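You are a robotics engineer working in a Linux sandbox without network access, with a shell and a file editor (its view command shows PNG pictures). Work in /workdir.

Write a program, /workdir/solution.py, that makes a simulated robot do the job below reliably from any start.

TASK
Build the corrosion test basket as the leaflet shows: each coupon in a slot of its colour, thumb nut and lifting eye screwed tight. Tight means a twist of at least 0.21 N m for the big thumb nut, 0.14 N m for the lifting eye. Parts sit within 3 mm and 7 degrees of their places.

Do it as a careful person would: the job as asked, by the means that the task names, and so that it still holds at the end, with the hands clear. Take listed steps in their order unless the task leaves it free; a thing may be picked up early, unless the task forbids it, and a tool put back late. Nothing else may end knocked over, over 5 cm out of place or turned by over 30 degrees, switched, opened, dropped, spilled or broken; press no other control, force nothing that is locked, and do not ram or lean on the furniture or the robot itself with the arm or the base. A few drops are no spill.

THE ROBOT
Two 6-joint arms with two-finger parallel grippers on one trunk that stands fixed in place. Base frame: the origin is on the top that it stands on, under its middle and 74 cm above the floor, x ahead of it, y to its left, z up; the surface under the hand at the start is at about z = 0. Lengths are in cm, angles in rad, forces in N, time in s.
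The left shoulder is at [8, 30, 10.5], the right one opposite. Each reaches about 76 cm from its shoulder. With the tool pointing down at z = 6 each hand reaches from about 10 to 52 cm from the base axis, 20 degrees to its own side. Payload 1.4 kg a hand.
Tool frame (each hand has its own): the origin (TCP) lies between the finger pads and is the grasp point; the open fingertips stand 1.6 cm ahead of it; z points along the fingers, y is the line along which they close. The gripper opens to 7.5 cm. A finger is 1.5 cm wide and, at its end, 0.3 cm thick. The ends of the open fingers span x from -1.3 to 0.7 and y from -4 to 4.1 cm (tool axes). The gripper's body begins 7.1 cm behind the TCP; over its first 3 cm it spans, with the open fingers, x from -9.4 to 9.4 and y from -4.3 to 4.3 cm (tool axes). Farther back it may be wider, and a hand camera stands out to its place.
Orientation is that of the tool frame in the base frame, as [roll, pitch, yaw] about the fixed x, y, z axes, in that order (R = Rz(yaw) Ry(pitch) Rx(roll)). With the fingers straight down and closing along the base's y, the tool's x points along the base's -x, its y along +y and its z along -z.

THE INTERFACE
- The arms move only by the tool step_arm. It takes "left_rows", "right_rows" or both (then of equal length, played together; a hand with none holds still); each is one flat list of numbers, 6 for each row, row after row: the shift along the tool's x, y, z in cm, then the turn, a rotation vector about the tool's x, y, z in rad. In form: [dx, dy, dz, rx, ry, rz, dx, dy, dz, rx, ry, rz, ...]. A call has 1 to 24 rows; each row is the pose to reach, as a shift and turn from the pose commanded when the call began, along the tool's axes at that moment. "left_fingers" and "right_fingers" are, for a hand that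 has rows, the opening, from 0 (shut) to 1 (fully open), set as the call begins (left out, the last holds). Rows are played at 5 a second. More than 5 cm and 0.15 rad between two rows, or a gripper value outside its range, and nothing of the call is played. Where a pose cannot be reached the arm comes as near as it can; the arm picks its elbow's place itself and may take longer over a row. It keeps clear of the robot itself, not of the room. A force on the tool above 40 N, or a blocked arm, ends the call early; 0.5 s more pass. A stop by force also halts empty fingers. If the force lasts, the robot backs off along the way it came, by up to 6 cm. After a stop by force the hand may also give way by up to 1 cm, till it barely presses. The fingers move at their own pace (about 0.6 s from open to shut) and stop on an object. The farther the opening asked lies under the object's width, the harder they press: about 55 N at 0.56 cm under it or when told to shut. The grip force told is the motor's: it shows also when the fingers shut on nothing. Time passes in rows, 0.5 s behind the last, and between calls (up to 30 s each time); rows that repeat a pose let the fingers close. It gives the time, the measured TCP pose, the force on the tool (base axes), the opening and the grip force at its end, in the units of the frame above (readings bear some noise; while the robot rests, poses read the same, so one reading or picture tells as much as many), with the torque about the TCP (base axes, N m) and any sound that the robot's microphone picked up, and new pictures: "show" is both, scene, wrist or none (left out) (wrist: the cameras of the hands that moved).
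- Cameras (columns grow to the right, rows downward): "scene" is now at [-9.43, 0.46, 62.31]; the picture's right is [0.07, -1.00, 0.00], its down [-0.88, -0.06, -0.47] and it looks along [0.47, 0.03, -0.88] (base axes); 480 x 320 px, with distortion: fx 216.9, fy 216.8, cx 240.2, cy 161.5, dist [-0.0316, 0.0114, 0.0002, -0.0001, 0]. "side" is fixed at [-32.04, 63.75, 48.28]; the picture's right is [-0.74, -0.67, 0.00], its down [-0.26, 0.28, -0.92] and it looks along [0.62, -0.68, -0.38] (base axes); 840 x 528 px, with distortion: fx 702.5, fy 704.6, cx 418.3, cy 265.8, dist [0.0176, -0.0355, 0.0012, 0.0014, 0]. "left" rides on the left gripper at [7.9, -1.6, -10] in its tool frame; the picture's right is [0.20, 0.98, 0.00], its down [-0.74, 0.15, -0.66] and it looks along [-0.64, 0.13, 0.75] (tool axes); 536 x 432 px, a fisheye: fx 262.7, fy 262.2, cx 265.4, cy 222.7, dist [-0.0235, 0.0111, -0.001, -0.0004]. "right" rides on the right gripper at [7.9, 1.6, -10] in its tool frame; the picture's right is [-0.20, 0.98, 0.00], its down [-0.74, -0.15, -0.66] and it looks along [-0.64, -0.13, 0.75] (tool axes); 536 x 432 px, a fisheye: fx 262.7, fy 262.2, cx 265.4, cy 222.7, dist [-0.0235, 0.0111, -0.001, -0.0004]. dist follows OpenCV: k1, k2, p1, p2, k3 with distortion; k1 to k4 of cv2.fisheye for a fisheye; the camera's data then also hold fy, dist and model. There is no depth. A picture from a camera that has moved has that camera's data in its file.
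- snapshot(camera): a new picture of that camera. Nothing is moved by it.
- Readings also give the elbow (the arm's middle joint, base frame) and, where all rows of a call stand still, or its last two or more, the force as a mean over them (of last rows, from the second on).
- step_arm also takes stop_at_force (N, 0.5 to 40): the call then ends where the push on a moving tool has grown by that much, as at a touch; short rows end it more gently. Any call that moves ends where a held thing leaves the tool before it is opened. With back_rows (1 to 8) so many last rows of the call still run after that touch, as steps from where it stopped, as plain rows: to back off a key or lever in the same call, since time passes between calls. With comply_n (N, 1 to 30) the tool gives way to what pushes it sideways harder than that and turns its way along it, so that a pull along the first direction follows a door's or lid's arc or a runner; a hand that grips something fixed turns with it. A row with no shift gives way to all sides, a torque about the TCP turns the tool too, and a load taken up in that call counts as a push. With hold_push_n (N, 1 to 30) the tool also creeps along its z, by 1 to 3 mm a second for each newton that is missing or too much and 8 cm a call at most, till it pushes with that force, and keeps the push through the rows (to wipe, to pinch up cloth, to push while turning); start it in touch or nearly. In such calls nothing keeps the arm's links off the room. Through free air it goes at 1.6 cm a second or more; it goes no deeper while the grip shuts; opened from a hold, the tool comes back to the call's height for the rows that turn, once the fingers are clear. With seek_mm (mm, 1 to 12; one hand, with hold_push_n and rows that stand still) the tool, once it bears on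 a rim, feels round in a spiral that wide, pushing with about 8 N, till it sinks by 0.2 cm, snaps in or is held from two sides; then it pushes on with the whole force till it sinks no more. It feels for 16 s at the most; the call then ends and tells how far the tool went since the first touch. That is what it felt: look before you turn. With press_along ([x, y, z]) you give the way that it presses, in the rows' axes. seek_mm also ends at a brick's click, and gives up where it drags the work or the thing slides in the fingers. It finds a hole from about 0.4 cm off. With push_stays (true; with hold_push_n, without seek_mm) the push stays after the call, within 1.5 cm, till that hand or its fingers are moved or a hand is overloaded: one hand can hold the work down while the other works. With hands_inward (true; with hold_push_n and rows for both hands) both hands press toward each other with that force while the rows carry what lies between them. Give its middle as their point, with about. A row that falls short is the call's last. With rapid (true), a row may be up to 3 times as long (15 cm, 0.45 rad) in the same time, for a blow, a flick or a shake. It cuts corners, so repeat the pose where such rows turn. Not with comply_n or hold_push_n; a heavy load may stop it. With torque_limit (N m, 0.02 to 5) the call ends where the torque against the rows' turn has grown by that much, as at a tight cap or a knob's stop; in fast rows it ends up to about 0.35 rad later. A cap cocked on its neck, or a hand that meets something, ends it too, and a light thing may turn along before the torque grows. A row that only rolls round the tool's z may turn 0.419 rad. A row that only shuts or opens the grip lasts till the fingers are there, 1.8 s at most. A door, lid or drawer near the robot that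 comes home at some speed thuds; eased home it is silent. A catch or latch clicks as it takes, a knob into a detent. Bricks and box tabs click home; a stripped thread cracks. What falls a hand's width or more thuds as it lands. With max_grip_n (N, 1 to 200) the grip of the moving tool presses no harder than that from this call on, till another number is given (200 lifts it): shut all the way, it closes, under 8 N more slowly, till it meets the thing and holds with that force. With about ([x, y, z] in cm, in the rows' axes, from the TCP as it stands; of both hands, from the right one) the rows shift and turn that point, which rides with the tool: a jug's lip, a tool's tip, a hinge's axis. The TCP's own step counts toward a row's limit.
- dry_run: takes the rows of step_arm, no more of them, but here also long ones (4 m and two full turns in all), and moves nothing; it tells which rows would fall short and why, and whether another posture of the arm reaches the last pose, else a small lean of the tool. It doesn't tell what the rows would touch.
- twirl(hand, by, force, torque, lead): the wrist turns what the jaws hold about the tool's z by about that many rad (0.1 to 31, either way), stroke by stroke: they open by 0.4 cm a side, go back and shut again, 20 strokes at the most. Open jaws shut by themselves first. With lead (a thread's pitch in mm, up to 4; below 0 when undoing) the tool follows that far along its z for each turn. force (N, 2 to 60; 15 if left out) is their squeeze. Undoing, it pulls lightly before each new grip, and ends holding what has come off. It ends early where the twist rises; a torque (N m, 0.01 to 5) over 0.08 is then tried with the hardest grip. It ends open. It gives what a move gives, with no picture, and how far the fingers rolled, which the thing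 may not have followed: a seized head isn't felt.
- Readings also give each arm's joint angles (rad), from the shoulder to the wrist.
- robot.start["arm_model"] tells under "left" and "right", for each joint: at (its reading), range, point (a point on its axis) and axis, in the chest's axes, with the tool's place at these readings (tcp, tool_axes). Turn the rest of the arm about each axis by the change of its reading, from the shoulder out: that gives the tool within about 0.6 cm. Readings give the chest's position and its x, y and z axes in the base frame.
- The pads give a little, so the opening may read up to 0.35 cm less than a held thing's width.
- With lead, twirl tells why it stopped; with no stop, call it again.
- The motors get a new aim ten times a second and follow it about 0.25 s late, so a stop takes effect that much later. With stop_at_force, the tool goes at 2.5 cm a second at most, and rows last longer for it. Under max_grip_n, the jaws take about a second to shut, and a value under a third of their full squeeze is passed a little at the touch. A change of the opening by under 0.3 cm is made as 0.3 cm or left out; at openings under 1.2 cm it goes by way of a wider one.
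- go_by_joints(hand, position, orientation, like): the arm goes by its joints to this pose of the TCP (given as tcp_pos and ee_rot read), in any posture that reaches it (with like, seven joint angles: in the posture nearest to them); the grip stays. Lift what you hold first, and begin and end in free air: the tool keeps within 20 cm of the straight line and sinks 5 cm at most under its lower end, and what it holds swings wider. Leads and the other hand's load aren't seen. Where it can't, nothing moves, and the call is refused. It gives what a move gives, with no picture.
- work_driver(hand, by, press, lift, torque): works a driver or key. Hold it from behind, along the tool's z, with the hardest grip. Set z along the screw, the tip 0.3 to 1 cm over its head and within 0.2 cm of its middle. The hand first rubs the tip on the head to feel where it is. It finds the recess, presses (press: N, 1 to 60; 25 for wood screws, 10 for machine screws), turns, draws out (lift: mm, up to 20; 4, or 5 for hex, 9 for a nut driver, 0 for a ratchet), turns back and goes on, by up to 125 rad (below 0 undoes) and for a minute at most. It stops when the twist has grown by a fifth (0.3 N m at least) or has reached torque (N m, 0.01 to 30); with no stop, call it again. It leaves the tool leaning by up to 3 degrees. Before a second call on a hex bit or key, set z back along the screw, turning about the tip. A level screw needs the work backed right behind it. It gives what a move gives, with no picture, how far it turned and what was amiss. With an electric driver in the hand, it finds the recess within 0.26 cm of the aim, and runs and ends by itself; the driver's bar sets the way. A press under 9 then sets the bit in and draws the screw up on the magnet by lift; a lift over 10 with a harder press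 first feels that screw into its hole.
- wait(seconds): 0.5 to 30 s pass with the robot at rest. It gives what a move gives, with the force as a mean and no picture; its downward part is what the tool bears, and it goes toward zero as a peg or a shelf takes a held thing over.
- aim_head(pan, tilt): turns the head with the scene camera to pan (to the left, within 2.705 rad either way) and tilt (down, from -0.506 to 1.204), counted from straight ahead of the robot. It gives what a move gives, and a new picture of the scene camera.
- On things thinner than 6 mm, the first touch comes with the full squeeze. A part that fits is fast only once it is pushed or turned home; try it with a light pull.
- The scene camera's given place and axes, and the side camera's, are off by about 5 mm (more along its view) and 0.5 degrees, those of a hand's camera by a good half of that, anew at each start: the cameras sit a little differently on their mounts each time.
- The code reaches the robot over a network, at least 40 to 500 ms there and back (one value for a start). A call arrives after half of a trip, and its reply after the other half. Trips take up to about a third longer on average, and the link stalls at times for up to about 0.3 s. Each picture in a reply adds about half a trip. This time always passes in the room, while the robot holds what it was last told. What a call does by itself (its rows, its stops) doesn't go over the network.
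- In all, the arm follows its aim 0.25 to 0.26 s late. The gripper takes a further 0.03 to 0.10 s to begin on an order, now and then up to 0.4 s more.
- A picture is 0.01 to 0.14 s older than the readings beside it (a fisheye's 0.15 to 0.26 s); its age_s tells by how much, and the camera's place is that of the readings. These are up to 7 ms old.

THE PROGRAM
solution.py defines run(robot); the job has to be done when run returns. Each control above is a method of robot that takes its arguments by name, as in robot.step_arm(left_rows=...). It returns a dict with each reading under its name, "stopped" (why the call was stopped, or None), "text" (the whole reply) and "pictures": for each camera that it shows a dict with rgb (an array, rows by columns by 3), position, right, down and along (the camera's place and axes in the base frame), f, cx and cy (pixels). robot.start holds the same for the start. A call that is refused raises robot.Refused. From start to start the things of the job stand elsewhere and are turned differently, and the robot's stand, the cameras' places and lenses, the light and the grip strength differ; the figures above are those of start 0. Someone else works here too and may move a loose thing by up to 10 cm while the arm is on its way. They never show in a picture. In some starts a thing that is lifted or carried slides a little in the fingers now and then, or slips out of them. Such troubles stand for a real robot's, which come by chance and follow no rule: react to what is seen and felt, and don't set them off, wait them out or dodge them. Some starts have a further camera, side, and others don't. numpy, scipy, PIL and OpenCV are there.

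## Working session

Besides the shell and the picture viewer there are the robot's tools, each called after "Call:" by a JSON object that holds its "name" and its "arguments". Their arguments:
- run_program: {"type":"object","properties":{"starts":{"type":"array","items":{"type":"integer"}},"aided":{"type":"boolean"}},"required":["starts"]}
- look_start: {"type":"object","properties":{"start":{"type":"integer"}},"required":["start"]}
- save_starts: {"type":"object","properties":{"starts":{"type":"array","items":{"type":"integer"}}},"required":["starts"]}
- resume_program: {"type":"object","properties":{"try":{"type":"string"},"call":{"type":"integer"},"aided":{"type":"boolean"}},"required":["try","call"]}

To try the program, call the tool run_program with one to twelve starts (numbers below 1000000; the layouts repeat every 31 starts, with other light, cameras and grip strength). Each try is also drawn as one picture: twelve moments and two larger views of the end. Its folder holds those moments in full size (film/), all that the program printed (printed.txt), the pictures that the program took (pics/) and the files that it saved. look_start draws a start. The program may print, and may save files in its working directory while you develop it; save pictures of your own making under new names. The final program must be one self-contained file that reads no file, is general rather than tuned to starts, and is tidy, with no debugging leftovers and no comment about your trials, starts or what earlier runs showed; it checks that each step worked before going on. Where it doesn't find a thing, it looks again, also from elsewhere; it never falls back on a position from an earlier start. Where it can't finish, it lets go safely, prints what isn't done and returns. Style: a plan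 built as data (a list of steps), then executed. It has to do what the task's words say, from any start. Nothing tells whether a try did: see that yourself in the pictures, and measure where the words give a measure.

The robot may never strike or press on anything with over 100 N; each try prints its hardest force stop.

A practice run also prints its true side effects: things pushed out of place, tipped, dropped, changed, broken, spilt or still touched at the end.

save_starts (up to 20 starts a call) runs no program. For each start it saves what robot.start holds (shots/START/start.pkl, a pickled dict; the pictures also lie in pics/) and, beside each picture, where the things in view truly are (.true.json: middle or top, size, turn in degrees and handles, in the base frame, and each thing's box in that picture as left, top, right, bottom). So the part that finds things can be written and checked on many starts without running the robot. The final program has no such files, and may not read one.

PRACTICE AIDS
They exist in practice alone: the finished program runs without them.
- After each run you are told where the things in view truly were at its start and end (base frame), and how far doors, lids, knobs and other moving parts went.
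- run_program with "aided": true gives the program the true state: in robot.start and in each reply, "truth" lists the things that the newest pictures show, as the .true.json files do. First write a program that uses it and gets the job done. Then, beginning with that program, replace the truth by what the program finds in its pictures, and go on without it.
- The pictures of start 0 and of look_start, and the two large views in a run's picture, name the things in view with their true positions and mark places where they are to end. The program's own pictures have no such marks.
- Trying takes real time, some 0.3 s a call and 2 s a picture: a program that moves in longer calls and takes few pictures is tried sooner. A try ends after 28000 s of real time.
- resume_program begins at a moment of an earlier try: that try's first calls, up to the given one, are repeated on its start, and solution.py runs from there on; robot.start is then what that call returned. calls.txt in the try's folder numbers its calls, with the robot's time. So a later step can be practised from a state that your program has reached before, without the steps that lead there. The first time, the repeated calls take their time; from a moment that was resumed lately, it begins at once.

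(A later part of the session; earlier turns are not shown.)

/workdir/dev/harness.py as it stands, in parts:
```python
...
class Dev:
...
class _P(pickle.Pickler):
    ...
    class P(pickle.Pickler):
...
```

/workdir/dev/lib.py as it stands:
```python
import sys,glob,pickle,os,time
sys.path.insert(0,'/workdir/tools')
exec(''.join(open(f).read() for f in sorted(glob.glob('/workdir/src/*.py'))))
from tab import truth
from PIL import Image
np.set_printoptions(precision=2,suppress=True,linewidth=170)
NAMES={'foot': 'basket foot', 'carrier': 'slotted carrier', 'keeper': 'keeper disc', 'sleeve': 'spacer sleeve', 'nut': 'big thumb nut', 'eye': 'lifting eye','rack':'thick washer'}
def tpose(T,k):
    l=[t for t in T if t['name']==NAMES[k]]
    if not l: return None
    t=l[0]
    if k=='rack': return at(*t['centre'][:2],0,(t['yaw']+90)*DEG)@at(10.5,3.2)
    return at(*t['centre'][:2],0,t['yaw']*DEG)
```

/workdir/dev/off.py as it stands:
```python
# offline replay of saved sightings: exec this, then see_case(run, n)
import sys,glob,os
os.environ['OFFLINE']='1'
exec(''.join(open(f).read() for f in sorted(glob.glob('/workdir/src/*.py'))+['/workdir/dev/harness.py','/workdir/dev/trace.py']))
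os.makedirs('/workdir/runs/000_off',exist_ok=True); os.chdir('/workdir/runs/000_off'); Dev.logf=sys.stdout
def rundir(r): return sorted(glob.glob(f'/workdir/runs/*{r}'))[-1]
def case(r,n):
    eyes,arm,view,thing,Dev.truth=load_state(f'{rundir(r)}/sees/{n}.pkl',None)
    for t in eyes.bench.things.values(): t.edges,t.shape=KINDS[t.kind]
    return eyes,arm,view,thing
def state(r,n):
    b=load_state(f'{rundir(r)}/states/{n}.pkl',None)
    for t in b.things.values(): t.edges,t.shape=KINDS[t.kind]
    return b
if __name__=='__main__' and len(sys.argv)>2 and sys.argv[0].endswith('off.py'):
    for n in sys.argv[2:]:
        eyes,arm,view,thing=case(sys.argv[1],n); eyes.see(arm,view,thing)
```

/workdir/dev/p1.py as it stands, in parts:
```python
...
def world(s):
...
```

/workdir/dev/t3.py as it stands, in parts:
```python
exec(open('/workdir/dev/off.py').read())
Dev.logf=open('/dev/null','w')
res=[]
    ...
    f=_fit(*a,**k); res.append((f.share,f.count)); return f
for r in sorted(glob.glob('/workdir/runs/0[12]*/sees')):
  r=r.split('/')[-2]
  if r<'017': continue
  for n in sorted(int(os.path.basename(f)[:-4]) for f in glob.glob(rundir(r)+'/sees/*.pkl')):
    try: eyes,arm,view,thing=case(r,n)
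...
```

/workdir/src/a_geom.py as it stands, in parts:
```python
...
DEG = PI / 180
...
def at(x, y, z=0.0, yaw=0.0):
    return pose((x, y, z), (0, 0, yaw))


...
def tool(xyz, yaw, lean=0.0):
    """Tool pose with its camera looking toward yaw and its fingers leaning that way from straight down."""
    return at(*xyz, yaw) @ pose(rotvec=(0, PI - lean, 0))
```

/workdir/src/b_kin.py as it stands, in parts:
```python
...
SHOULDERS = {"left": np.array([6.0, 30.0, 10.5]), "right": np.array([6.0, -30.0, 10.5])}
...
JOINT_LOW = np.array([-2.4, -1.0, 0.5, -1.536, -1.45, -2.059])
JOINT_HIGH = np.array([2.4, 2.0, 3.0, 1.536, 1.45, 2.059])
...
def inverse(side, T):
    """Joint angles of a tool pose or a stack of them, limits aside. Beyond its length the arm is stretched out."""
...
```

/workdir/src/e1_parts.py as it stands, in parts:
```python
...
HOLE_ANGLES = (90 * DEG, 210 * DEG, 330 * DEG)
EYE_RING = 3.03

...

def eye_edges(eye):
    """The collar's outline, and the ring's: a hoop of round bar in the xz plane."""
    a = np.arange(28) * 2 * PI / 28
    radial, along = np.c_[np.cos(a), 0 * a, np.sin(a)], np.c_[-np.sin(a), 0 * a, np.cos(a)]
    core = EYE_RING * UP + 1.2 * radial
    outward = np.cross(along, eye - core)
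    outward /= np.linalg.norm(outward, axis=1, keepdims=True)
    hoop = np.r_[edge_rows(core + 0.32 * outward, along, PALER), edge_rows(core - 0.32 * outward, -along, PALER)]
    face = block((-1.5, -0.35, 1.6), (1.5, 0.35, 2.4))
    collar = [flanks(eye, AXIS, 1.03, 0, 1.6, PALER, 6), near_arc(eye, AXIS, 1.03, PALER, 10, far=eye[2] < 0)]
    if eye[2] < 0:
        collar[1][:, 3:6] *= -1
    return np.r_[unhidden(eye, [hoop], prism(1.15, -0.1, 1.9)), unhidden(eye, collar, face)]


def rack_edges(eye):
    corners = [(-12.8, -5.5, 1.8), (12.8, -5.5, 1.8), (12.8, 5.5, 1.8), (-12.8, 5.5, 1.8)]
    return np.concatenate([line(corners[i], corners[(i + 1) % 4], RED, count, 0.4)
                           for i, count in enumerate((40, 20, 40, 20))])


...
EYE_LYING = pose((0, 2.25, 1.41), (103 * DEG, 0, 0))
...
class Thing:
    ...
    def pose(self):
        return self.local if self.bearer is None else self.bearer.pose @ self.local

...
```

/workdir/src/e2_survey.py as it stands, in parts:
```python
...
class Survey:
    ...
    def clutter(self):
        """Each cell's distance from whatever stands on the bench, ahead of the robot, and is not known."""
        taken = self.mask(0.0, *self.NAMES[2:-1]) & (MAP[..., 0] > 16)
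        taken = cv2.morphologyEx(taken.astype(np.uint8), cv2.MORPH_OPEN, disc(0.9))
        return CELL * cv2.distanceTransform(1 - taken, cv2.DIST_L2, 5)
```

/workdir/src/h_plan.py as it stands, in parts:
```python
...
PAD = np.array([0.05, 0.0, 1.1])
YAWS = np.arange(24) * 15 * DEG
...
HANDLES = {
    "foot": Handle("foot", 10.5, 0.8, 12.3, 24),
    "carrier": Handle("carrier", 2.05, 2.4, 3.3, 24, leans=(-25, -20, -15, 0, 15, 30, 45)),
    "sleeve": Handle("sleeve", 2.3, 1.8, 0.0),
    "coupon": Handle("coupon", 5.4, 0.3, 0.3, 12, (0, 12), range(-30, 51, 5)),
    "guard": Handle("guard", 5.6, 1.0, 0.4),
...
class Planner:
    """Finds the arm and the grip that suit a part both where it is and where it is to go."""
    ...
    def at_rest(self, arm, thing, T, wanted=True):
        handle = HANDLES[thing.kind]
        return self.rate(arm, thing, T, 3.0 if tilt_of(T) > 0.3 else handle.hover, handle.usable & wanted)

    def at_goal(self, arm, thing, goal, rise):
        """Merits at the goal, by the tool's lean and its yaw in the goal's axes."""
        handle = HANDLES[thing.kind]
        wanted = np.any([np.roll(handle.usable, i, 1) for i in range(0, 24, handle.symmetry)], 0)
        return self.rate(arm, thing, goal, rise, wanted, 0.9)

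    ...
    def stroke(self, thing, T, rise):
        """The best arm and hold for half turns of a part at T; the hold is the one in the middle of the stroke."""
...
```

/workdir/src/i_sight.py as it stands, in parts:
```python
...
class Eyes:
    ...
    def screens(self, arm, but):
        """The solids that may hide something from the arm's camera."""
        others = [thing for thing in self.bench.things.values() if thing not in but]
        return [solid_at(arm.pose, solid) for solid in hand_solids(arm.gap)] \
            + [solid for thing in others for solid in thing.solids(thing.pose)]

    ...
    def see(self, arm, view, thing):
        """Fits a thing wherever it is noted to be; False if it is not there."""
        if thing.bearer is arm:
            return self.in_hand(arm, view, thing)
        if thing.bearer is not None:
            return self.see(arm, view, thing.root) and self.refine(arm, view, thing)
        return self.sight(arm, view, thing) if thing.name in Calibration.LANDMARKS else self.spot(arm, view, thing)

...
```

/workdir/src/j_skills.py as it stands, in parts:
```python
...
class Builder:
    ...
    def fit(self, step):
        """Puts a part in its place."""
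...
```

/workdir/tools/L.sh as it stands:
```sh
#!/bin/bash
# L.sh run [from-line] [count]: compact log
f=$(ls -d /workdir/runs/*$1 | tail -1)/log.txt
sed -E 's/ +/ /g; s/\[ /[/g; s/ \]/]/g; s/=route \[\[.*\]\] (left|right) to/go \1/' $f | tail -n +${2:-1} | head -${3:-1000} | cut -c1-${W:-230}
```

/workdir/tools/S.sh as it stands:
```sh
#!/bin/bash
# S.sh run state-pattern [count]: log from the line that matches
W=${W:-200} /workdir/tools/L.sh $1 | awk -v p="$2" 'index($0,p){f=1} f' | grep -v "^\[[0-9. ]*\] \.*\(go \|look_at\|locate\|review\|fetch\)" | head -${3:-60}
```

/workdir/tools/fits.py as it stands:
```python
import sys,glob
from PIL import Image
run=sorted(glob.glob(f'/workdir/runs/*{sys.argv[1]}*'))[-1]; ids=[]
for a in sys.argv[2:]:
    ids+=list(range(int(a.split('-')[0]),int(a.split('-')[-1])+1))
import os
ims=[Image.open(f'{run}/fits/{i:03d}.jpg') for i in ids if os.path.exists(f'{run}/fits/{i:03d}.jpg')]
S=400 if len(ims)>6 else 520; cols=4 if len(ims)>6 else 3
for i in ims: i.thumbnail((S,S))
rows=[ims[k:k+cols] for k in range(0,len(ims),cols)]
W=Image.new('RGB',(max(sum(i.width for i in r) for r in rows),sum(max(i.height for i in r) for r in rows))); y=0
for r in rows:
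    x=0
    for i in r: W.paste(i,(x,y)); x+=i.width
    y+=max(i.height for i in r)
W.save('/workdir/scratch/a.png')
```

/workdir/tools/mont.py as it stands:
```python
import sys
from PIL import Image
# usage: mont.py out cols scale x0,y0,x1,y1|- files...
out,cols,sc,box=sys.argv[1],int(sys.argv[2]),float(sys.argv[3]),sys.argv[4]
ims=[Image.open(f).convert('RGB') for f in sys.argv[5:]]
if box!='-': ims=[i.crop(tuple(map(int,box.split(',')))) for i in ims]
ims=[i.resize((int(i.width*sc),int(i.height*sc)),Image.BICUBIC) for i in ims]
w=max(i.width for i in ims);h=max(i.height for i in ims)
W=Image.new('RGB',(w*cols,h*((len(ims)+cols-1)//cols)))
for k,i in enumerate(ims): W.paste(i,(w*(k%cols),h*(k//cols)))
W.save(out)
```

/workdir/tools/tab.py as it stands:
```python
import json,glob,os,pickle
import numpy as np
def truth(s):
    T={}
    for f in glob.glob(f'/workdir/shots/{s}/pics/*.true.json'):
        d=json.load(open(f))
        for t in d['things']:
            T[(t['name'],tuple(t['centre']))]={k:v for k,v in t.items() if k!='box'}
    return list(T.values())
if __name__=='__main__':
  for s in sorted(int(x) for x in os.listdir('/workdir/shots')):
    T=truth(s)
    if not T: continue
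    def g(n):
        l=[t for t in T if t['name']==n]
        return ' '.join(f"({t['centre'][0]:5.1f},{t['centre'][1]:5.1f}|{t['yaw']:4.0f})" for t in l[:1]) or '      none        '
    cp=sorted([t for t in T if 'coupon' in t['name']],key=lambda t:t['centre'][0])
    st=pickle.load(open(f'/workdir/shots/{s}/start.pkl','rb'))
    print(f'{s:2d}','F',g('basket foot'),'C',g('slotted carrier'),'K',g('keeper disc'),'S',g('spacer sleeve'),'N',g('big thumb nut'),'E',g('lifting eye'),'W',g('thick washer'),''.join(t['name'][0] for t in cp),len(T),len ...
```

```bash
cd /workdir; W=190 tools/S.sh 023_start3 "take_aim" 200 | grep -v "File\|~~\|^ \|sight_" | sed -E 's/tcp //; s/lean //; s/=sweep None/sw/; s/=fingers None/fi/' | head -110 | cut -c1-165; python3 tools/mont.py scratch/a.png 4 0.8 - $(ls runs/023_start3/pics/*right.png runs/023_start3/pics/*left.png | sort | sed -n '5,12p')
```

```text
[425 873.0] ..take_aim eye 0.70
[428 881.8] fit14 in_hand_eye share 0.06 n 4 moved [-0.2 0.01 -0.02 -0. -0.42 -0.04]
[428 881.8] fit15 in_hand_eye share 0.16 n 9 moved [-0.02 -0.02 -0.02 0.05 -0.22 0.3]
[428 881.8] fit16 in_hand_eye share 0.48 n 30 moved [0.1 -0.03 -0.07 -0.04 -0.05 0.]
[428 881.8] fit17 in_hand_eye share 0.58 n 36 moved [-0.06 -0.02 0.05 -0.09 0.4 0.35]
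[428 881.8] ...=see False right eye est [13.96 -4.42 16.54] yaw 127.7 tilt 0.1 inhand [2.9 -0. 1.78] TRUE [14.6, -4.0, 18.8] z0 16.3 yaw 130.0 tilt 2
[428 881.8] ...=see False right foot est [16.32 -4.5 0.] yaw 22.6 tilt 0.0 TRUE [17.1, -4.1, 7.4] z0 0.0 yaw 24.0 tilt 0
[430 884.1] fit19 in_hand_eye share 0.11 n 7 moved [-0.23 -0.04 -0.03 0.08 -0.11 -0.73]
[430 884.1] fit20 in_hand_eye share 0.17 n 10 moved [-0.05 0.02 -0.01 -0.02 -0.51 -0.27]
[430 884.1] fit21 in_hand_eye share 0.48 n 30 moved [0.1 -0.03 -0.06 -0.01 0.01 -0.02]
[430 884.1] fit22 in_hand_eye share 0.48 n 30 moved [-0.08 -0.03 -0.01 -0.1 -0.06 -0.01]
[430 884.1] ...=see False right eye est [18.76 -3.37 16.77] yaw 126.9 tilt 0.4 inhand [2.9 -0. 1.78] TRUE [19.3, -2.8, 19.1] z0 16.6 yaw 130.0 tilt 2
[430 884.1] ...=see False right foot est [16.32 -4.5 0.] yaw 22.6 tilt 0.0 TRUE [17.1, -4.1, 7.4] z0 0.0 yaw 24.0 tilt 0
[432 887.5] fit24 in_hand_eye share 0.10 n 6 moved [-0.22 -0.06 -0.04 0.07 0.07 -0.64]
[432 887.5] fit25 in_hand_eye share 0.22 n 13 moved [0.03 -0.02 -0.03 0. -0.2 0.04]
[432 887.5] fit26 in_hand_eye share 0.45 n 28 moved [0.1 -0.03 -0.06 -0.01 0.13 0.02]
[432 887.5] fit27 in_hand_eye share 0.53 n 33 moved [-0.07 -0.03 -0.02 -0.08 0.07 0.13]
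[432 887.5] ...=see False right eye est [13.72 -9.21 16.82] yaw 127.4 tilt 0.4 inhand [2.9 -0. 1.78] TRUE [14.2, -8.9, 19.0] z0 16.6 yaw 130.0 tilt 2
[432 887.5] ...=see False right foot est [16.32 -4.5 0.] yaw 22.6 tilt 0.0 TRUE [17.1, -4.1, 7.4] z0 0.0 yaw 24.0 tilt 0
[432 887.5] TROUBLE the foot is not where it was
[432 887.5] recover <fit eye>
[432 887.5] fit <fit eye>
[432 887.5] .insert eye <fit eye>
[432 887.5] ..take_aim eye 0.70
[434 889.8] fit29 in_hand_eye share 0.11 n 7 moved [-0.23 -0.07 -0.04 0.08 -0.02 -0.65]
[434 889.8] fit30 in_hand_eye share 0.16 n 9 moved [0.09 -0.01 -0.01 0.01 -0.65 0.09]
[434 889.8] fit31 in_hand_eye share 0.52 n 32 moved [0.1 -0.04 -0.07 -0.06 0.15 0.08]
[434 889.8] fit32 in_hand_eye share 0.52 n 32 moved [-0.08 -0.03 -0.01 -0.08 0.21 0.16]
[434 889.8] ...=see True right eye est [14.03 -4.68 16.44] yaw 127.3 tilt 0.8 inhand [3. -0.03 1.71] TRUE [14.7, -4.1, 18.7] z0 16.3 yaw 130.0 tilt 3
[434 889.8] ...=see False right foot est [16.32 -4.5 0.] yaw 22.6 tilt 0.0 TRUE [17.1, -4.1, 7.4] z0 0.0 yaw 24.0 tilt 0
[436 892.1] fit34 in_hand_eye share 0.15 n 9 moved [-0.29 -0.04 -0.04 0.04 -0.05 -0.43]
[436 892.1] fit35 in_hand_eye share 0.20 n 12 moved [0.03 0.01 0.01 0. -0.02 -0.06]
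[436 892.1] fit36 in_hand_eye share 0.48 n 30 moved [0.02 0.01 -0.03 -0.06 0.28 0.07]
[436 892.1] fit37 in_hand_eye share 0.47 n 29 moved [-0. -0. -0.09 -0.02 0.22 0.01]
[436 892.1] ...=see False right eye est [18.6 -3.4 16.56] yaw 127.4 tilt 0.3 inhand [3. -0.03 1.71] TRUE [19.2, -2.8, 18.9] z0 16.4 yaw 130.0 tilt 2
[436 892.1] ...=see False right foot est [16.32 -4.5 0.] yaw 22.6 tilt 0.0 TRUE [17.1, -4.1, 7.4] z0 0.0 yaw 24.0 tilt 0
[438 895.4] fit39 in_hand_eye share 0.10 n 6 moved [-0.28 -0.04 -0.04 0.04 -0.03 -0.32]
[438 895.4] fit40 in_hand_eye share 0.19 n 11 moved [0.05 0.03 0.01 -0.08 -0.2 0.2]
[438 895.4] fit41 in_hand_eye share 0.53 n 33 moved [0.02 -0. -0.02 -0.06 0.44 0.14]
[438 895.4] fit42 in_hand_eye share 0.50 n 31 moved [0. -0.01 -0.09 -0.02 0.37 0.04]
[438 895.4] ...=see True right eye est [13.65 -9.26 16.71] yaw 127.6 tilt 0.2 inhand [3.02 -0.02 1.66] TRUE [14.3, -8.9, 19.1] z0 16.6 yaw 130.0 tilt 2
[438 895.4] ...=see False right foot est [16.32 -4.5 0.] yaw 22.6 tilt 0.0 TRUE [17.1, -4.1, 7.4] z0 0.0 yaw 24.0 tilt 0
[438 895.4] TROUBLE the foot is not where it was
[438 895.4] recover <fit eye>
[438 895.4] fit <fit eye>
[438 895.4] .insert eye <fit eye>
[438 895.4] ..take_aim eye 0.70
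[440 897.8] fit44 in_hand_eye share 0.15 n 9 moved [-0.3 -0.04 -0.04 0.04 0.03 -0.42]
[440 897.8] fit45 in_hand_eye share 0.21 n 12 moved [0.04 0.03 0.02 -0.09 -0.28 -0.03]
[440 897.8] fit46 in_hand_eye share 0.55 n 34 moved [0.01 0.01 -0.03 -0.04 -0.07 0.06]
[440 897.8] fit47 in_hand_eye share 0.50 n 31 moved [-0.02 -0. -0.07 -0.04 0.04 -0.04]
[440 897.8] ...=see True right eye est [14.26 -5.81 16.56] yaw 127.4 tilt 0.7 inhand [3.03 -0.01 1.63] TRUE [15.0, -5.3, 18.9] z0 16.4 yaw 130.0 tilt 3
[440 897.8] ...=see True right foot est [16.41 -4.37 0.05] yaw 23.5 tilt 0.6 TRUE [17.1, -4.1, 7.4] z0 0.0 yaw 24.0 tilt 0
[444 905.5] ..=settle None miss [0.03 0.12 0.13] rot [-0.08 -0.22 -0.05] droop [-3 0 -2 5 0 -6]
[445 907.8] ..=push_to 0.92 to -0.30 rel [0.36 -0.23 0.62 -0.75 -1.49 -0.27] F [-0.3 -0.8 -0.4]
[446 909.3] ..=push_to 0.02 to 1.50 rel [-0.09 -0.04 1.52 -0.13 0.14 -0.3] F [-0.7 -0.3 0.]
[446 909.3] ..take_aim eye 0.70
[448 911.0] fit49 in_hand_eye share 0.07 n 4 moved [-0.28 -0. -0.03 0.01 -0.06 -0.07]
[448 911.0] fit50 in_hand_eye share 0.18 n 10 moved [-0.13 -0.02 -0.07 -0. -0.25 0.22]
[448 911.0] fit51 in_hand_eye share 0.54 n 33 moved [-0. 0. 0.02 -0.06 0.6 0.01]
[448 911.0] fit52 in_hand_eye share 0.50 n 31 moved [-0.02 -0. -0.05 -0.03 0.48 -0.07]
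[448 911.0] ...=see True right eye est [14.56 -6. 16.37] yaw 128.3 tilt 0.5 inhand [3.04 -0.01 1.62] TRUE [15.2, -5.4, 18.8] z0 16.3 yaw 131.0 tilt 2
[448 911.0] ...=see True right foot est [16.57 -4.46 0.02] yaw 22.5 tilt 0.4 TRUE [17.1, -4.1, 7.4] z0 0.0 yaw 24.0 tilt 0
[451 916.5] ..=settle None miss [0.02 -0.03 0.11] rot [0.09 0.07 -0.11] droop [-3 0 2 0 0 -5]
[452 918.8] ..=push_to 0.91 to -0.30 rel [0.33 -0.29 0.61 -1.16 -2.1 -0.42] F [-1.1 0.5 1.4]
[453 920.2] ..=push_to 0.24 to 1.50 rel [0.02 -0.08 1.74 -0.37 -0.43 -0.17] F [0.7 -1.3 -1.2]
[455 923.7] ..=settle None miss [0.03 -0.01 0.04] rot [-0.02 0.01 -0.] droop [-2 0 2 -1 -1 -6]
[456 926.0] ..=push_to 0.90 to -0.30 rel [0.39 -0.3 0.6 -1.07 -2.04 -0.31] F [0.3 0.9 0.5]
[457 927.6] ..=push_to -0.28 to 1.50 rel [-0.09 -0. 1.22 -0.01 0.04 -0.2] F [0.4 0. -0.1]
[458 928.8] ..=settle None miss [-0.07 0.03 0.] rot [0.02 -0.18 0.09] droop [-2 0 2 -1 -1 -6]
[459 931.1] ..=push_to 0.93 to -0.30 rel [0.48 -0.21 0.63 -1.21 -2.01 -0.13] F [0.8 0.9 0.5]
[460 932.6] ..=push_to -0.09 to 1.50 rel [-0.07 0.03 1.41 -0.01 0.19 -0.13] F [-0.5 1.1 -0.3]
[461 933.8] ..=settle None miss [0.08 0.02 0.01] rot [0.41 0.04 0.12] droop [-2 0 2 -1 -1 -6]
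[462 936.1] ..=push_to 0.91 to -0.30 rel [0.31 -0.34 0.61 -1.25 -1.98 -0.58] F [0.3 -0.5 1.2]
[463 937.5] ..=push_to 0.08 to 1.50 rel [-0.07 -0. 1.58 -0.09 -0.01 -0.14] F [1. 0. -0.4]
[465 941.1] ..=settle None miss [0.04 -0.01 0.06] rot [0.29 -0.16 0.17] droop [-2 -1 3 1 3 -5]
[466 943.5] ..=push_to 0.91 to -0.30 rel [0.32 -0.25 0.61 -1.09 -1.91 -0.17] F [-0.9 1.6 0.8]
[467 945.0] ..=push_to -0.02 to 1.50 rel [-0.01 -0. 1.48 -0.09 -0.08 0.26] F [-0.6 0.3 -0.3]
[469 948.5] ..=settle None miss [0.04 0.04 -0.04] rot [0.2 -0.07 -0.06] droop [-2 -4 2 5 5 -6]
[470 950.8] ..=push_to 0.91 to -0.30 rel [0.42 -0.18 0.61 -0.91 -1.84 0.12] F [0. 0.4 0.4]
[471 952.2] ..=push_to -0.03 to 1.50 rel [-0.08 0.07 1.47 -0.02 0.03 0.1] F [-0.2 -0.6 -0.3]
[472 953.5] ..=settle None miss [0.02 0.01 0.04] rot [0.13 0.04 0.15] droop [-2 -4 2 5 5 -6]
[473 955.8] ..=push_to 0.91 to -0.30 rel [0.47 -0.22 0.61 -1.05 -2.11 0.03] F [-0.6 2.5 -0.6]
[474 957.2] ..=push_to -0.10 to 1.50 rel [-0.18 0.11 1.4 0.13 0.21 0.1] F [-0.3 -0.4 -2.6]
[477 963.1] ..=settle None miss [0.12 -0.04 -0.02] rot [0.21 -0.05 0.01] droop [-2 -2 1 2 1 -4]
[478 965.3] ..=push_to 0.92 to -0.30 rel [0.31 -0.25 0.62 -1.06 -1.86 -0.3] F [0.8 0.2 1.1]
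[479 966.8] ..=push_to 0.09 to 1.50 rel [-0.06 -0.04 1.59 -0.19 -0.07 -0.16] F [-0.5 0.5 0.]
[480 968.1] ..=settle None miss [0.05 0.05 0.14] rot [-0.07 -0.05 -0.15] droop [-2 -2 1 2 1 -4]
[481 970.5] ..=push_to 0.93 to -0.30 rel [0.32 -0.18 0.63 -0.85 -1.62 0.01] F [0.7 0.9 -0.1]
[482 972.0] ..=push_to 0.01 to 1.50 rel [-0.12 -0.05 1.51 -0.07 0.07 -0.09] F [-0.4 -1.3 -0.4]
[483 973.3] ..=settle None miss [0.06 0.06 0.08] rot [0.16 0.14 -0.24] droop [-2 -2 1 2 1 -4]
[484 975.5] ..=push_to 0.93 to -0.30 rel [0.37 -0.3 0.63 -1.08 -1.74 -0.05] F [-1.2 2.4 1.1]
[485 977.0] ..=push_to -0.08 to 1.50 rel [-0.05 -0.02 1.42 -0.09 -0.09 -0.09] F [0. -0.8 -0.1]
[486 978.3] ..=settle None miss [0.06 -0.04 -0.01] rot [0.09 0.04 -0.31] droop [-2 -2 1 2 1 -4]
[487 980.5] ..=push_to 0.90 to -0.30 rel [0.33 -0.21 0.6 -1.13 -1.62 -0.14] F [1.1 0.4 0.1]
[488 982.0] ..=push_to -0.08 to 1.50 rel [-0.17 0. 1.42 0.08 0.25 -0.11] F [-0.3 -0.7 -0.2]
[491 987.8] ..=settle None miss [0.04 -0.03 0.06] rot [0.06 -0. 0.05] droop [-1 -4 5 3 1 -3]
[492 990.1] ..=push_to 0.23 to -0.30 rel [-0.01 0.04 -0.07 -0.23 -0.32 -0.37] F [-2.2 -3. 0.6]
[493 991.4] ..=push_to 0.38 to -0.45 rel [-0.09 -0.01 -0.07 -0.38 -0.33 -0.43] F [-4. -3.5 1.2]
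[493 991.4] .let_go eye
[495 993.7] ..fi [15.48 -5.44 17.29] 82 gap 3.99 F [0.1 0.5 0.6] lag [-4 -3 6 1 1 -3]
[497 995.6] ..=see False right foot est [16.57 -4.46 0.02] yaw 22.5 tilt 0.4 TRUE [17.1, -4.1, 7.4] z0 0.0 yaw 24.0 tilt 0
[497 995.6] .=see False right eye est [16.7 -4.56 14.12] yaw 127.5 tilt 0.4 local [0.05 -0.06 14.1 0. 0. 105.01] TRUE [17.1, -4.1, 16.5] z0 14.1 yaw 130.0 tilt 0
[499 999.5] ...=see True right foot est [16.48 -4.42 0.11] yaw 22.5 tilt 0.5 TRUE [17.1, -4.1, 7.4] z0 0.0 yaw 24.0 tilt 0
[499 999.5] fit56 refine_eye share 0.43 n 30 moved [0.1 0.03 0.01 -0.32 0.35 -0.06]
[499 999.5] ..=see False right eye est [16.68 -4.44 14.21] yaw 127.5 tilt 0.5 local [0.05 -0.06 14.1 0. 0. 105.01] TRUE [17.1, -4.1, 16.5] z0 14.1 yaw 130.0 tilt 0
[502 1002.9] ...=see True right foot est [16.5 -4.36 0.16] yaw 22.7 tilt 0.5 TRUE [17.1, -4.1, 7.4] z0 0.0 yaw 24.0 tilt 0
[502 1002.9] fit58 refine_eye share 0.46 n 32 moved [0.05 0.04 -0.01 0.21 0.17 -0.03]
[502 1002.9] ..=see False right eye est [16.69 -4.39 14.26] yaw 127.7 tilt 0.5 local [0.05 -0.06 14.1 0. 0. 105.01] TRUE [17.1, -4.1, 16.5] z0 14.1 yaw 130.0 tilt 0
[505 1007.5] ...=see True right foot est [16.5 -4.47 0.05] yaw 22.4 tilt 0.4 TRUE [17.1, -4.1, 7.4] z0 0.0 yaw 24.0 tilt 0ls: cannot access 'runs/023_start3/pics/*left.png': No such file or directory
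```

View /workdir/scratch/a.png

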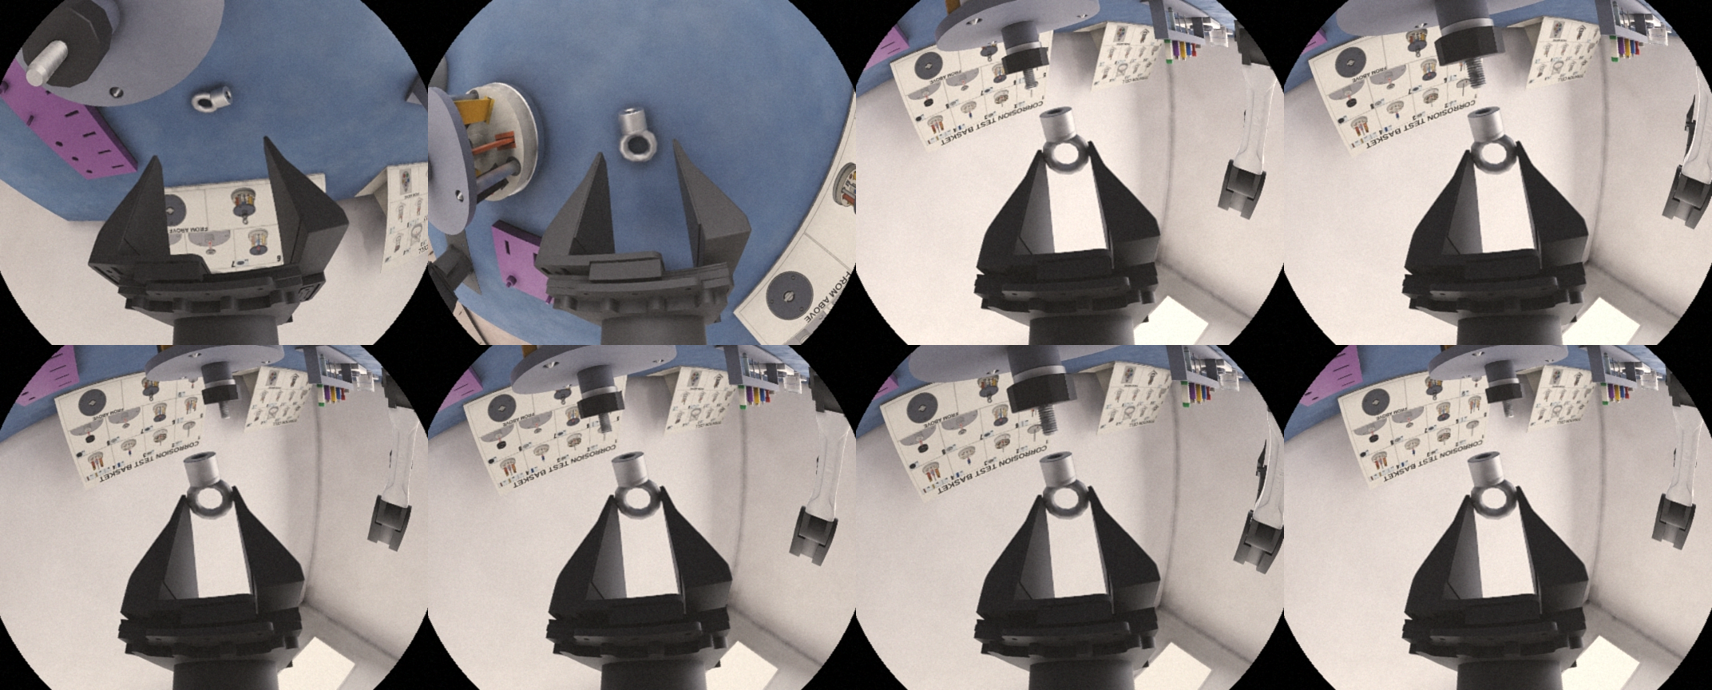

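```bash
cd /workdir && cat > dev/p2.py <<'EOF'
exec(open('/workdir/dev/p1.py').read().split("if __name__")[0])
b=world(3); P=Planner(b); b.clutter[:]=99
keep={k:b.things[k] for k in ('foot','eye')}; b.things=keep
H=HANDLES['eye']; leans=np.array([*range(-110, -39, 10), *range(40, 111, 10)])
print(leans, H.usable.any(1).astype(int))
eye=keep['eye']; eye.local=at(30,0)@EYE_LYING
best=np.zeros(len(leans))
for yaw in YAWS:
  for arm in b.arms.values():
    eye.local=at(30,15,0,yaw)@EYE_LYING; keep['foot'].local=at(50,-50); best=np.maximum(best,P.at_rest(arm,eye,eye.pose).max(1))
print('pick',best)
for y in (-12,-8,-4,0):
  for x in (14,18,22,26,30):
    keep['foot'].local=at(x,y); out=''
    for arm in b.arms.values():
        m=P.at_goal(arm,eye,at(x,y,14.1),1.5).max(1); out+=f' {arm.side[0]} '+' '.join('%.1f'%v if v else ' - ' for v in m[leans>50])+' | under %.1f'%m[leans<-60].max()+' scr %.1f'%P.stroke(eye,at(x,y,13.3),1.0).merit
    print(x,y,out)
EOF
python3 dev/p2.py
```

```text
[-110 -100  -90  -80  -70  -60  -50  -40   40   50   60   70   80   90  100  110] [1 1 1 1 1 1 1 1 1 1 1 1 1 1 1 1]
pick [2.54 2.57 2.49 2.4  0.   0.   0.   0.   0.   0.   0.   0.   2.4  2.49 2.57 2.54]
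14 -12  l 2.1 2.0 1.9 1.8 1.7  -  | under 1.5 scr 0.0 r 2.1 1.9  -   -   -   -  | under 1.5 scr 0.0
18 -12  l 2.1 2.0 1.9 1.8 1.7  -  | under 2.0 scr 0.0 r 2.1 2.0 1.3  -   -   -  | under 2.0 scr 0.0
22 -12  l 2.1 2.0 1.9 1.8 1.7  -  | under 2.0 scr 1.9 r 2.1 2.0 1.7 1.1  -   -  | under 2.0 scr 1.9
26 -12  l 2.1 2.0 1.9 1.8 1.7  -  | under 2.0 scr 1.9 r 2.1 2.0 1.9 1.4  -   -  | under 2.0 scr 1.9
30 -12  l 2.1 2.0 1.9 1.8 1.7  -  | under 1.5 scr 0.0 r 2.1 2.0 1.9 1.8  -   -  | under 2.0 scr 0.0
14 -8  l 2.1 2.0 1.9 1.8 1.5  -  | under 2.0 scr 1.9 r 2.1 2.0 1.6  -   -   -  | under 2.0 scr 1.9
18 -8  l 2.1 2.0 1.9 1.8 1.7  -  | under 2.0 scr 1.9 r 2.1 2.0 1.6 1.3  -   -  | under 2.0 scr 1.9
22 -8  l 2.1 2.0 1.9 1.8 1.7  -  | under 2.0 scr 1.9 r 2.1 2.0 1.9 1.5  -   -  | under 2.0 scr 1.9
26 -8  l 2.1 2.0 1.9 1.8 1.7  -  | under 1.6 scr 0.0 r 2.1 2.0 1.9 1.7  -   -  | under 2.0 scr 0.0
30 -8  l 2.1 2.0 1.9 1.8 1.7  -  | under 2.0 scr 0.0 r 2.1 2.0 1.9 1.8 1.0  -  | under 2.0 scr 0.0
14 -4  l 2.1 2.0 1.9 1.8 1.0  -  | under 2.0 scr 1.6 r 2.1 2.0 1.9 1.4  -   -  | under 2.0 scr 1.6
18 -4  l 2.1 2.0 1.9 1.8 1.3  -  | under 2.0 scr 0.0 r 2.1 2.0 1.9 1.6  -   -  | under 2.0 scr 0.0
22 -4  l 2.1 2.0 1.9 1.8 1.5  -  | under 1.9 scr 0.0 r 2.1 2.0 1.9 1.7  -   -  | under 2.0 scr 0.0
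26 -4  l 2.1 2.0 1.9 1.8 1.7  -  | under 2.0 scr 0.0 r 2.1 2.0 1.9 1.8  -   -  | under 2.0 scr 0.0
30 -4  l 2.1 2.0 1.9 1.8 1.7  -  | under 2.0 scr 0.0 r 2.1 2.0 1.9 1.8 1.1  -  | under 2.0 scr 0.0
14 0  l 2.1 2.0 1.9 1.7  -   -  | under 2.0 scr 0.0 r 2.1 2.0 1.9 1.7  -   -  | under 2.0 scr 0.0
18 0  l 2.1 2.0 1.9 1.8  -   -  | under 2.0 scr 0.0 r 2.1 2.0 1.9 1.8  -   -  | under 2.0 scr 0.0
22 0  l 2.1 2.0 1.9 1.8 1.1  -  | under 2.0 scr 0.0 r 2.1 2.0 1.9 1.8 1.1  -  | under 2.0 scr 0.0
26 0  l 2.1 2.0 1.9 1.8 1.2  -  | under 2.0 scr 0.0 r 2.1 2.0 1.9 1.8 1.2  -  | under 2.0 scr 0.0
30 0  l 2.1 2.0 1.9 1.8 1.5  -  | under 1.8 scr 0.0 r 2.1 2.0 1.9 1.8 1.5  -  | under 1.8 scr 0.0
```

```bash
cd /workdir && cat > dev/p3.py <<'EOF'
exec(open('/workdir/dev/lib.py').read())
def sl(T):
    q=inverse('right',T); return np.minimum(q-JOINT_LOW,JOINT_HIGH-q)
for z,name in ((14.1+0.5,'eye .5'),(14.1+0.9,'eye .9'),(12.85+.25+.45,'nut')):
  for span in (90,):
    out=''
    for r in range(18,40,2):
        best=(-9,)
        for lean in range(-20,41,5):
            for mid in (0,):
                T=np.array([tool(SHOULDERS['right']*[1,1,0]+[r,0,z],(mid+a)*DEG,lean*DEG)@pose(-PAD) for a in range(-span,span+1,15)])
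                s=sl(T); best=max(best,(s.min(),lean,s.min(0).argmin(),s.min(1).argmin()))
        out+=' %d:%.2f(%d j%d a%d)'%(r,*best)
    print(name,span,out)
EOF
python3 dev/p3.py
```

```text
eye .5 90  18:0.04(0 j3 a0) 20:0.06(0 j3 a0) 22:0.08(0 j3 a0) 24:0.09(0 j3 a0) 26:0.09(5 j3 a0) 28:0.09(5 j3 a0) 30:0.08(5 j3 a0) 32:0.07(5 j3 a0) 34:0.05(5 j3 a0) 36:0.02(5 j3 a0) 38:-0.02(5 j3 a0)
eye .9 90  18:0.02(0 j3 a0) 20:0.05(0 j3 a0) 22:0.06(0 j3 a0) 24:0.07(0 j3 a0) 26:0.07(5 j3 a0) 28:0.07(5 j3 a0) 30:0.07(5 j3 a0) 32:0.05(5 j3 a0) 34:0.03(5 j3 a0) 36:0.00(5 j3 a0) 38:-0.04(5 j3 a0)
nut 90  18:0.08(0 j3 a0) 20:0.10(0 j3 a0) 22:0.12(0 j3 a0) 24:0.13(0 j3 a0) 26:0.13(5 j3 a0) 28:0.13(5 j3 a0) 30:0.12(5 j3 a0) 32:0.11(5 j3 a0) 34:0.09(5 j3 a0) 36:0.06(5 j3 a0) 38:0.03(5 j3 a0)
```

```bash
cd /workdir && python3 tools/fits.py 023_start3 1 3 46 56 58 55
```

```text
(no output)
```

View /workdir/scratch/a.png

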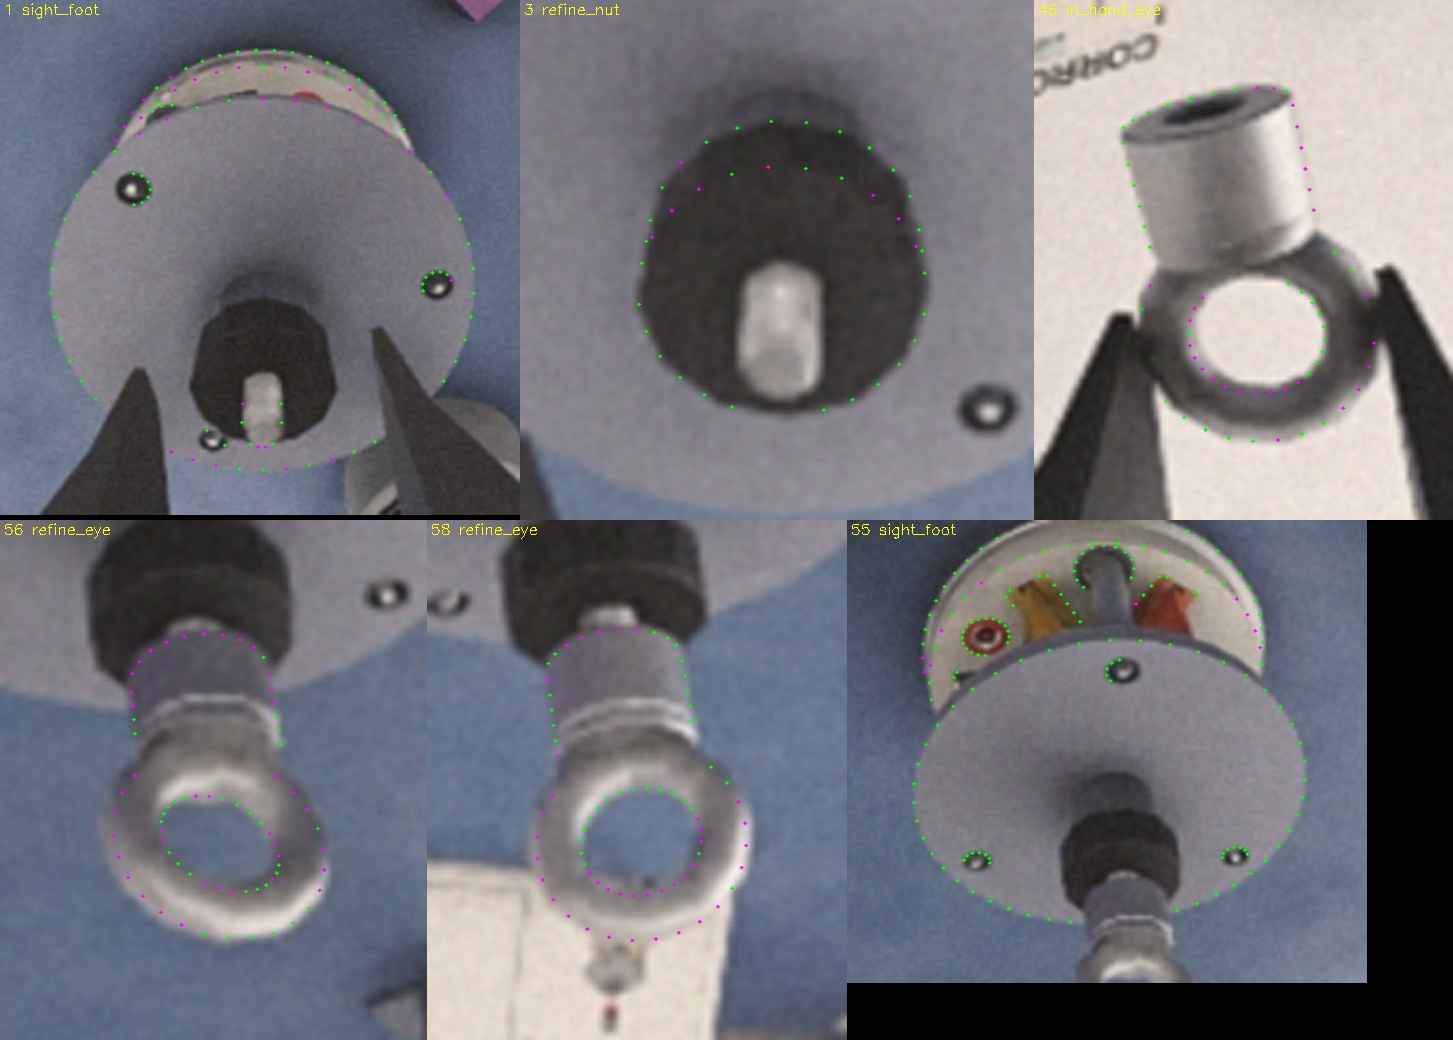

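```bash
cd /workdir && cat > dev/t4.py <<'EOF'
exec(open('/workdir/dev/off.py').read())
Dev.logf=open('/dev/null','w'); fit=_fit
import inspect
srcs=open('/workdir/src/e1_parts.py').read(); i=srcs.index('def eye_edges'); base=srcs[i:srcs.index('def rack_edges')]
cases=[]
for r in sorted(glob.glob('/workdir/runs/0[12]*/sees')):
  r=r.split('/')[-2]
  if r<'018': continue
  for n in sorted(int(os.path.basename(f)[:-4]) for f in glob.glob(rundir(r)+'/sees/*.pkl')):
    eyes,arm,view,thing=case(r,n)
    if thing.kind=='eye' and not (r[:3]=='023' and 20<n<44):
        eyes.see(arm,view,thing); cases.append((view,thing.pose,eyes.screens(arm,[thing]),thing.held))
print(len(cases))
def score(core,bar,ringz,col,z0):
    ns=dict(globals()); ns['EYE_RING']=ringz
    exec(base.replace('1.2 * radial',f'{core} * radial').replace('0.32 *',f'{bar} *').replace('1.03',str(col)),ns)
    m=ns['eye_edges']; e=lambda eye: np.maximum(m(eye),[-np.inf]*9+[1])
    return np.array([max(fit(v,mm,T,[.2,.2,.2,.02,.02,.03],s,(3,2,1.5,1.5)).share for mm in (m,e)) for v,T,s,h in cases])
p=[1.2,.32,3.03,1.03,0]; best=score(*p).mean(); print(best)
for it in range(3):
  for k in range(4):
    for d in (.02,-.02):
        while True:
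            q=list(p); q[k]=round(q[k]+d*(2 if k==2 else 1),3); s=score(*q).mean()
            if s>best: best,p=s,q
            else: break
  print(p,best)
print(score(*p))
EOF
python3 dev/t4.py
```

```text
30
0.6484090218889283
[1.22, 0.32, 3.07, 1.01, 0] 0.6653084323580465
[1.22, 0.32, 3.03, 0.99, 0] 0.6727338980854777
[1.22, 0.32, 3.03, 0.99, 0] 0.6727338980854777
[0.86 0.89 0.9  0.89 0.9  0.9  0.83 0.91 0.67 0.57 0.81 0.66 0.68 0.73 0.65 0.6  0.69 0.64 0.66 0.48 0.6  0.46 0.49 0.51 0.57 0.53 0.46 0.55 0.61 0.5 ]
```

```bash
cd /workdir && sed -i 's/1.2 \* radial/1.22 * radial/; s/0.32 \* outward/0.33 * outward/g; s/AXIS, 1.03/AXIS, 1.0/g' src/e1_parts.py; tools/L.sh 020_start3 | awk '/STATE 322/{exit} /STATE/{printf "\n%s %s %s%s:", $2,$5,$6,$7} /push_to/{printf " p%s/%s", $4,$6} /refine_/{printf " [%s %s/%s]", substr($4,8,3),$6,$8} /sight_foot/{printf " F%s/%s",$6,$8} /settle/{printf " s"}' | cut -c1-250; echo; tools/L.sh 020_start3 | grep -A3 "push_to.*to -0.45" | grep push_to | cut -c1-110
```

```text
 F0.88/92 F0.87/103 F0.90/54
57.2] stand foot: F0.89/105 s [foo 0.94/97] F0.90/93 F0.79/94 F0.89/92 F0.90/106
104.9] fit carrier: s [car 0.97/172] F0.84/41 s p0.01/12.30 p0.17/9.80 p0.27/7.30 p0.29/4.80 s p0.29/0.50 p0.67/-0.45 F0.96/182 [car 1.00/152]
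152.4] fit sleeve: s [sle 0.64/23] F0.88/182 s p-0.18/8.70 p-0.16/6.20 p0.01/3.70 p0.07/1.20 p0.47/-0.45 F0.97/201 [sle 0.56/19]
198.4] fit coupon1: F0.88/91 [cou 0.84/26] s [cou 1.00/27] F0.96/205 [car 1.00/191] s p-0.01/0.40 p0.49/-0.45 F0.93/211 [cou 0.89/25]
244.2] fit coupon2: F0.93/101 [cou 0.84/26] s [cou 0.93/27] F0.94/220 [car 0.97/188] s p-0.05/0.40 p0.46/-0.45 F0.92/211 [cou 1.00/17]
277.3] fit coupon3: F0.87/152 [cou 0.90/28] s [cou 0.90/26] F0.97/182 [car 1.00/158] s p0.08/0.40 p0.49/-0.45 F0.89/194 [cou 1.00/19]
305.1] fit coupon4: F0.78/164 [cou 0.94/29] s [cou 0.81/25] F0.79/135 [car 0.98/128] s p0.05/0.40 p0.47/-0.45 F0.84/160 [cou 0.94/29]
337.3] fit coupon5: F0.71/143 [cou 0.97/30] s [cou 0.69/22] F0.87/155 [car 0.96/129] s p0.06/0.40 p0.53/-0.45 F0.93/174 [cou 0.81/25]
365.1] fit coupon6: F0.84/147 [cou 0.90/28] s [cou 0.96/27] F0.91/170 [car 0.95/140] s p0.12/0.40 p0.49/-0.45 F0.85/144 [cou 0.79/22]
394.6] fit guardrod: F0.81/131 [gua 0.64/18] s [gua 0.88/22] F0.92/159 [car 0.96/108] s p-0.05/0.40 p0.45/-0.45 F0.90/155 [gua 0.60/15]
425.4] fit guardrod: [gua 0.64/18] s [gua 0.88/23] F0.83/153 [car 0.92/131] s p0.04/0.40 p0.42/-0.45 F0.90/165 [gua 0.71/20]
457.8] fit guardrod: [gua 0.71/20] s [gua 0.76/19] F0.88/140 [car 0.94/104] s p-0.03/0.40 p0.50/-0.45 F0.83/136 [gua 0.50/12] F0.94/138 [gua 0.85/17]
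504.2] fit keeper: s [kee 0.79/74] F0.94/97 s p-0.14/4.70 p-0.05/2.20 s p0.30/-0.10 p0.63/-0.45 F0.73/109 [kee 0.64/38]
556.3] fit washer: [was 0.89/32] s [was 0.70/19] F0.90/130 s p-0.02/2.30 p0.53/-0.45 F0.88/120 [was 0.83/20]
596.8] fit nut: s [nut 0.76/29] F0.88/119 s p0.10/0.95 p0.24/-0.45 F0.85/109 [nut 0.80/32]

[67 148.2] ..=push_to 0.67 to -0.45 rel [-0.16 0.17 0.22 0.12 0.24 -0.04] F [-0.4 -0.1 -2.1]
[90 194.2] ..=push_to 0.47 to -0.45 rel [0.18 0.09 0.02 0.28 -0.21 -0.15] F [-0.4 0.9 -0.5]
[111 240.0] ..=push_to 0.49 to -0.45 rel [0.16 -0.03 0.04 -0.05 -0.27 -0.06] F [0.5 0. 3.2]
[130 273.2] ..=push_to 0.46 to -0.45 rel [0. -0.01 0.01 0.08 -0.16 -0.11] F [0.6 0.8 2.5]
[147 301.1] ..=push_to 0.49 to -0.45 rel [-0.05 -0.04 0.04 -0.36 0.01 -0.22] F [-1. -0.1 2.2]
[165 333.2] ..=push_to 0.47 to -0.45 rel [-0.01 0.02 0.02 0.28 -0.09 0.07] F [-1.1 -0.9 1.6]
[182 361.1] ..=push_to 0.53 to -0.45 rel [0.03 -0.06 0.08 -0.16 -0.22 -0.04] F [-0.6 -0.4 5.1]
[199 390.6] ..=push_to 0.49 to -0.45 rel [-0.01 0.04 0.04 0.29 0.03 0.11] F [0.8 0.6 3.7]
[216 421.1] ..=push_to 0.45 to -0.45 rel [-0.01 0.04 -0. -0.15 -0.1 0.08] F [-1. 0. 2.2]
[233 453.4] ..=push_to 0.42 to -0.45 rel [0. -0.09 -0.03 -0.23 0.05 -0.11] F [0.5 0.4 2.3]
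[253 492.5] ..=push_to 0.50 to -0.45 rel [0.12 -0.01 0.05 0.11 -0.26 -0.1] F [1. 0.9 3.8]
[281 552.1] ..=push_to 0.63 to -0.45 rel [-0. -0.04 0.18 0.21 -0.57 -0.17] F [0. 1.1 0.7]
[300 592.8] ..=push_to 0.53 to -0.45 rel [-0.02 -0.02 0.08 -0.12 0. 0.06] F [0.1 0.6 4.6]
[318 625.1] ..=push_to 0.24 to -0.45 rel [-0.07 0.03 -0.21 -0.07 0.19 -0.05] F [1.4 1.1 2.7]
```

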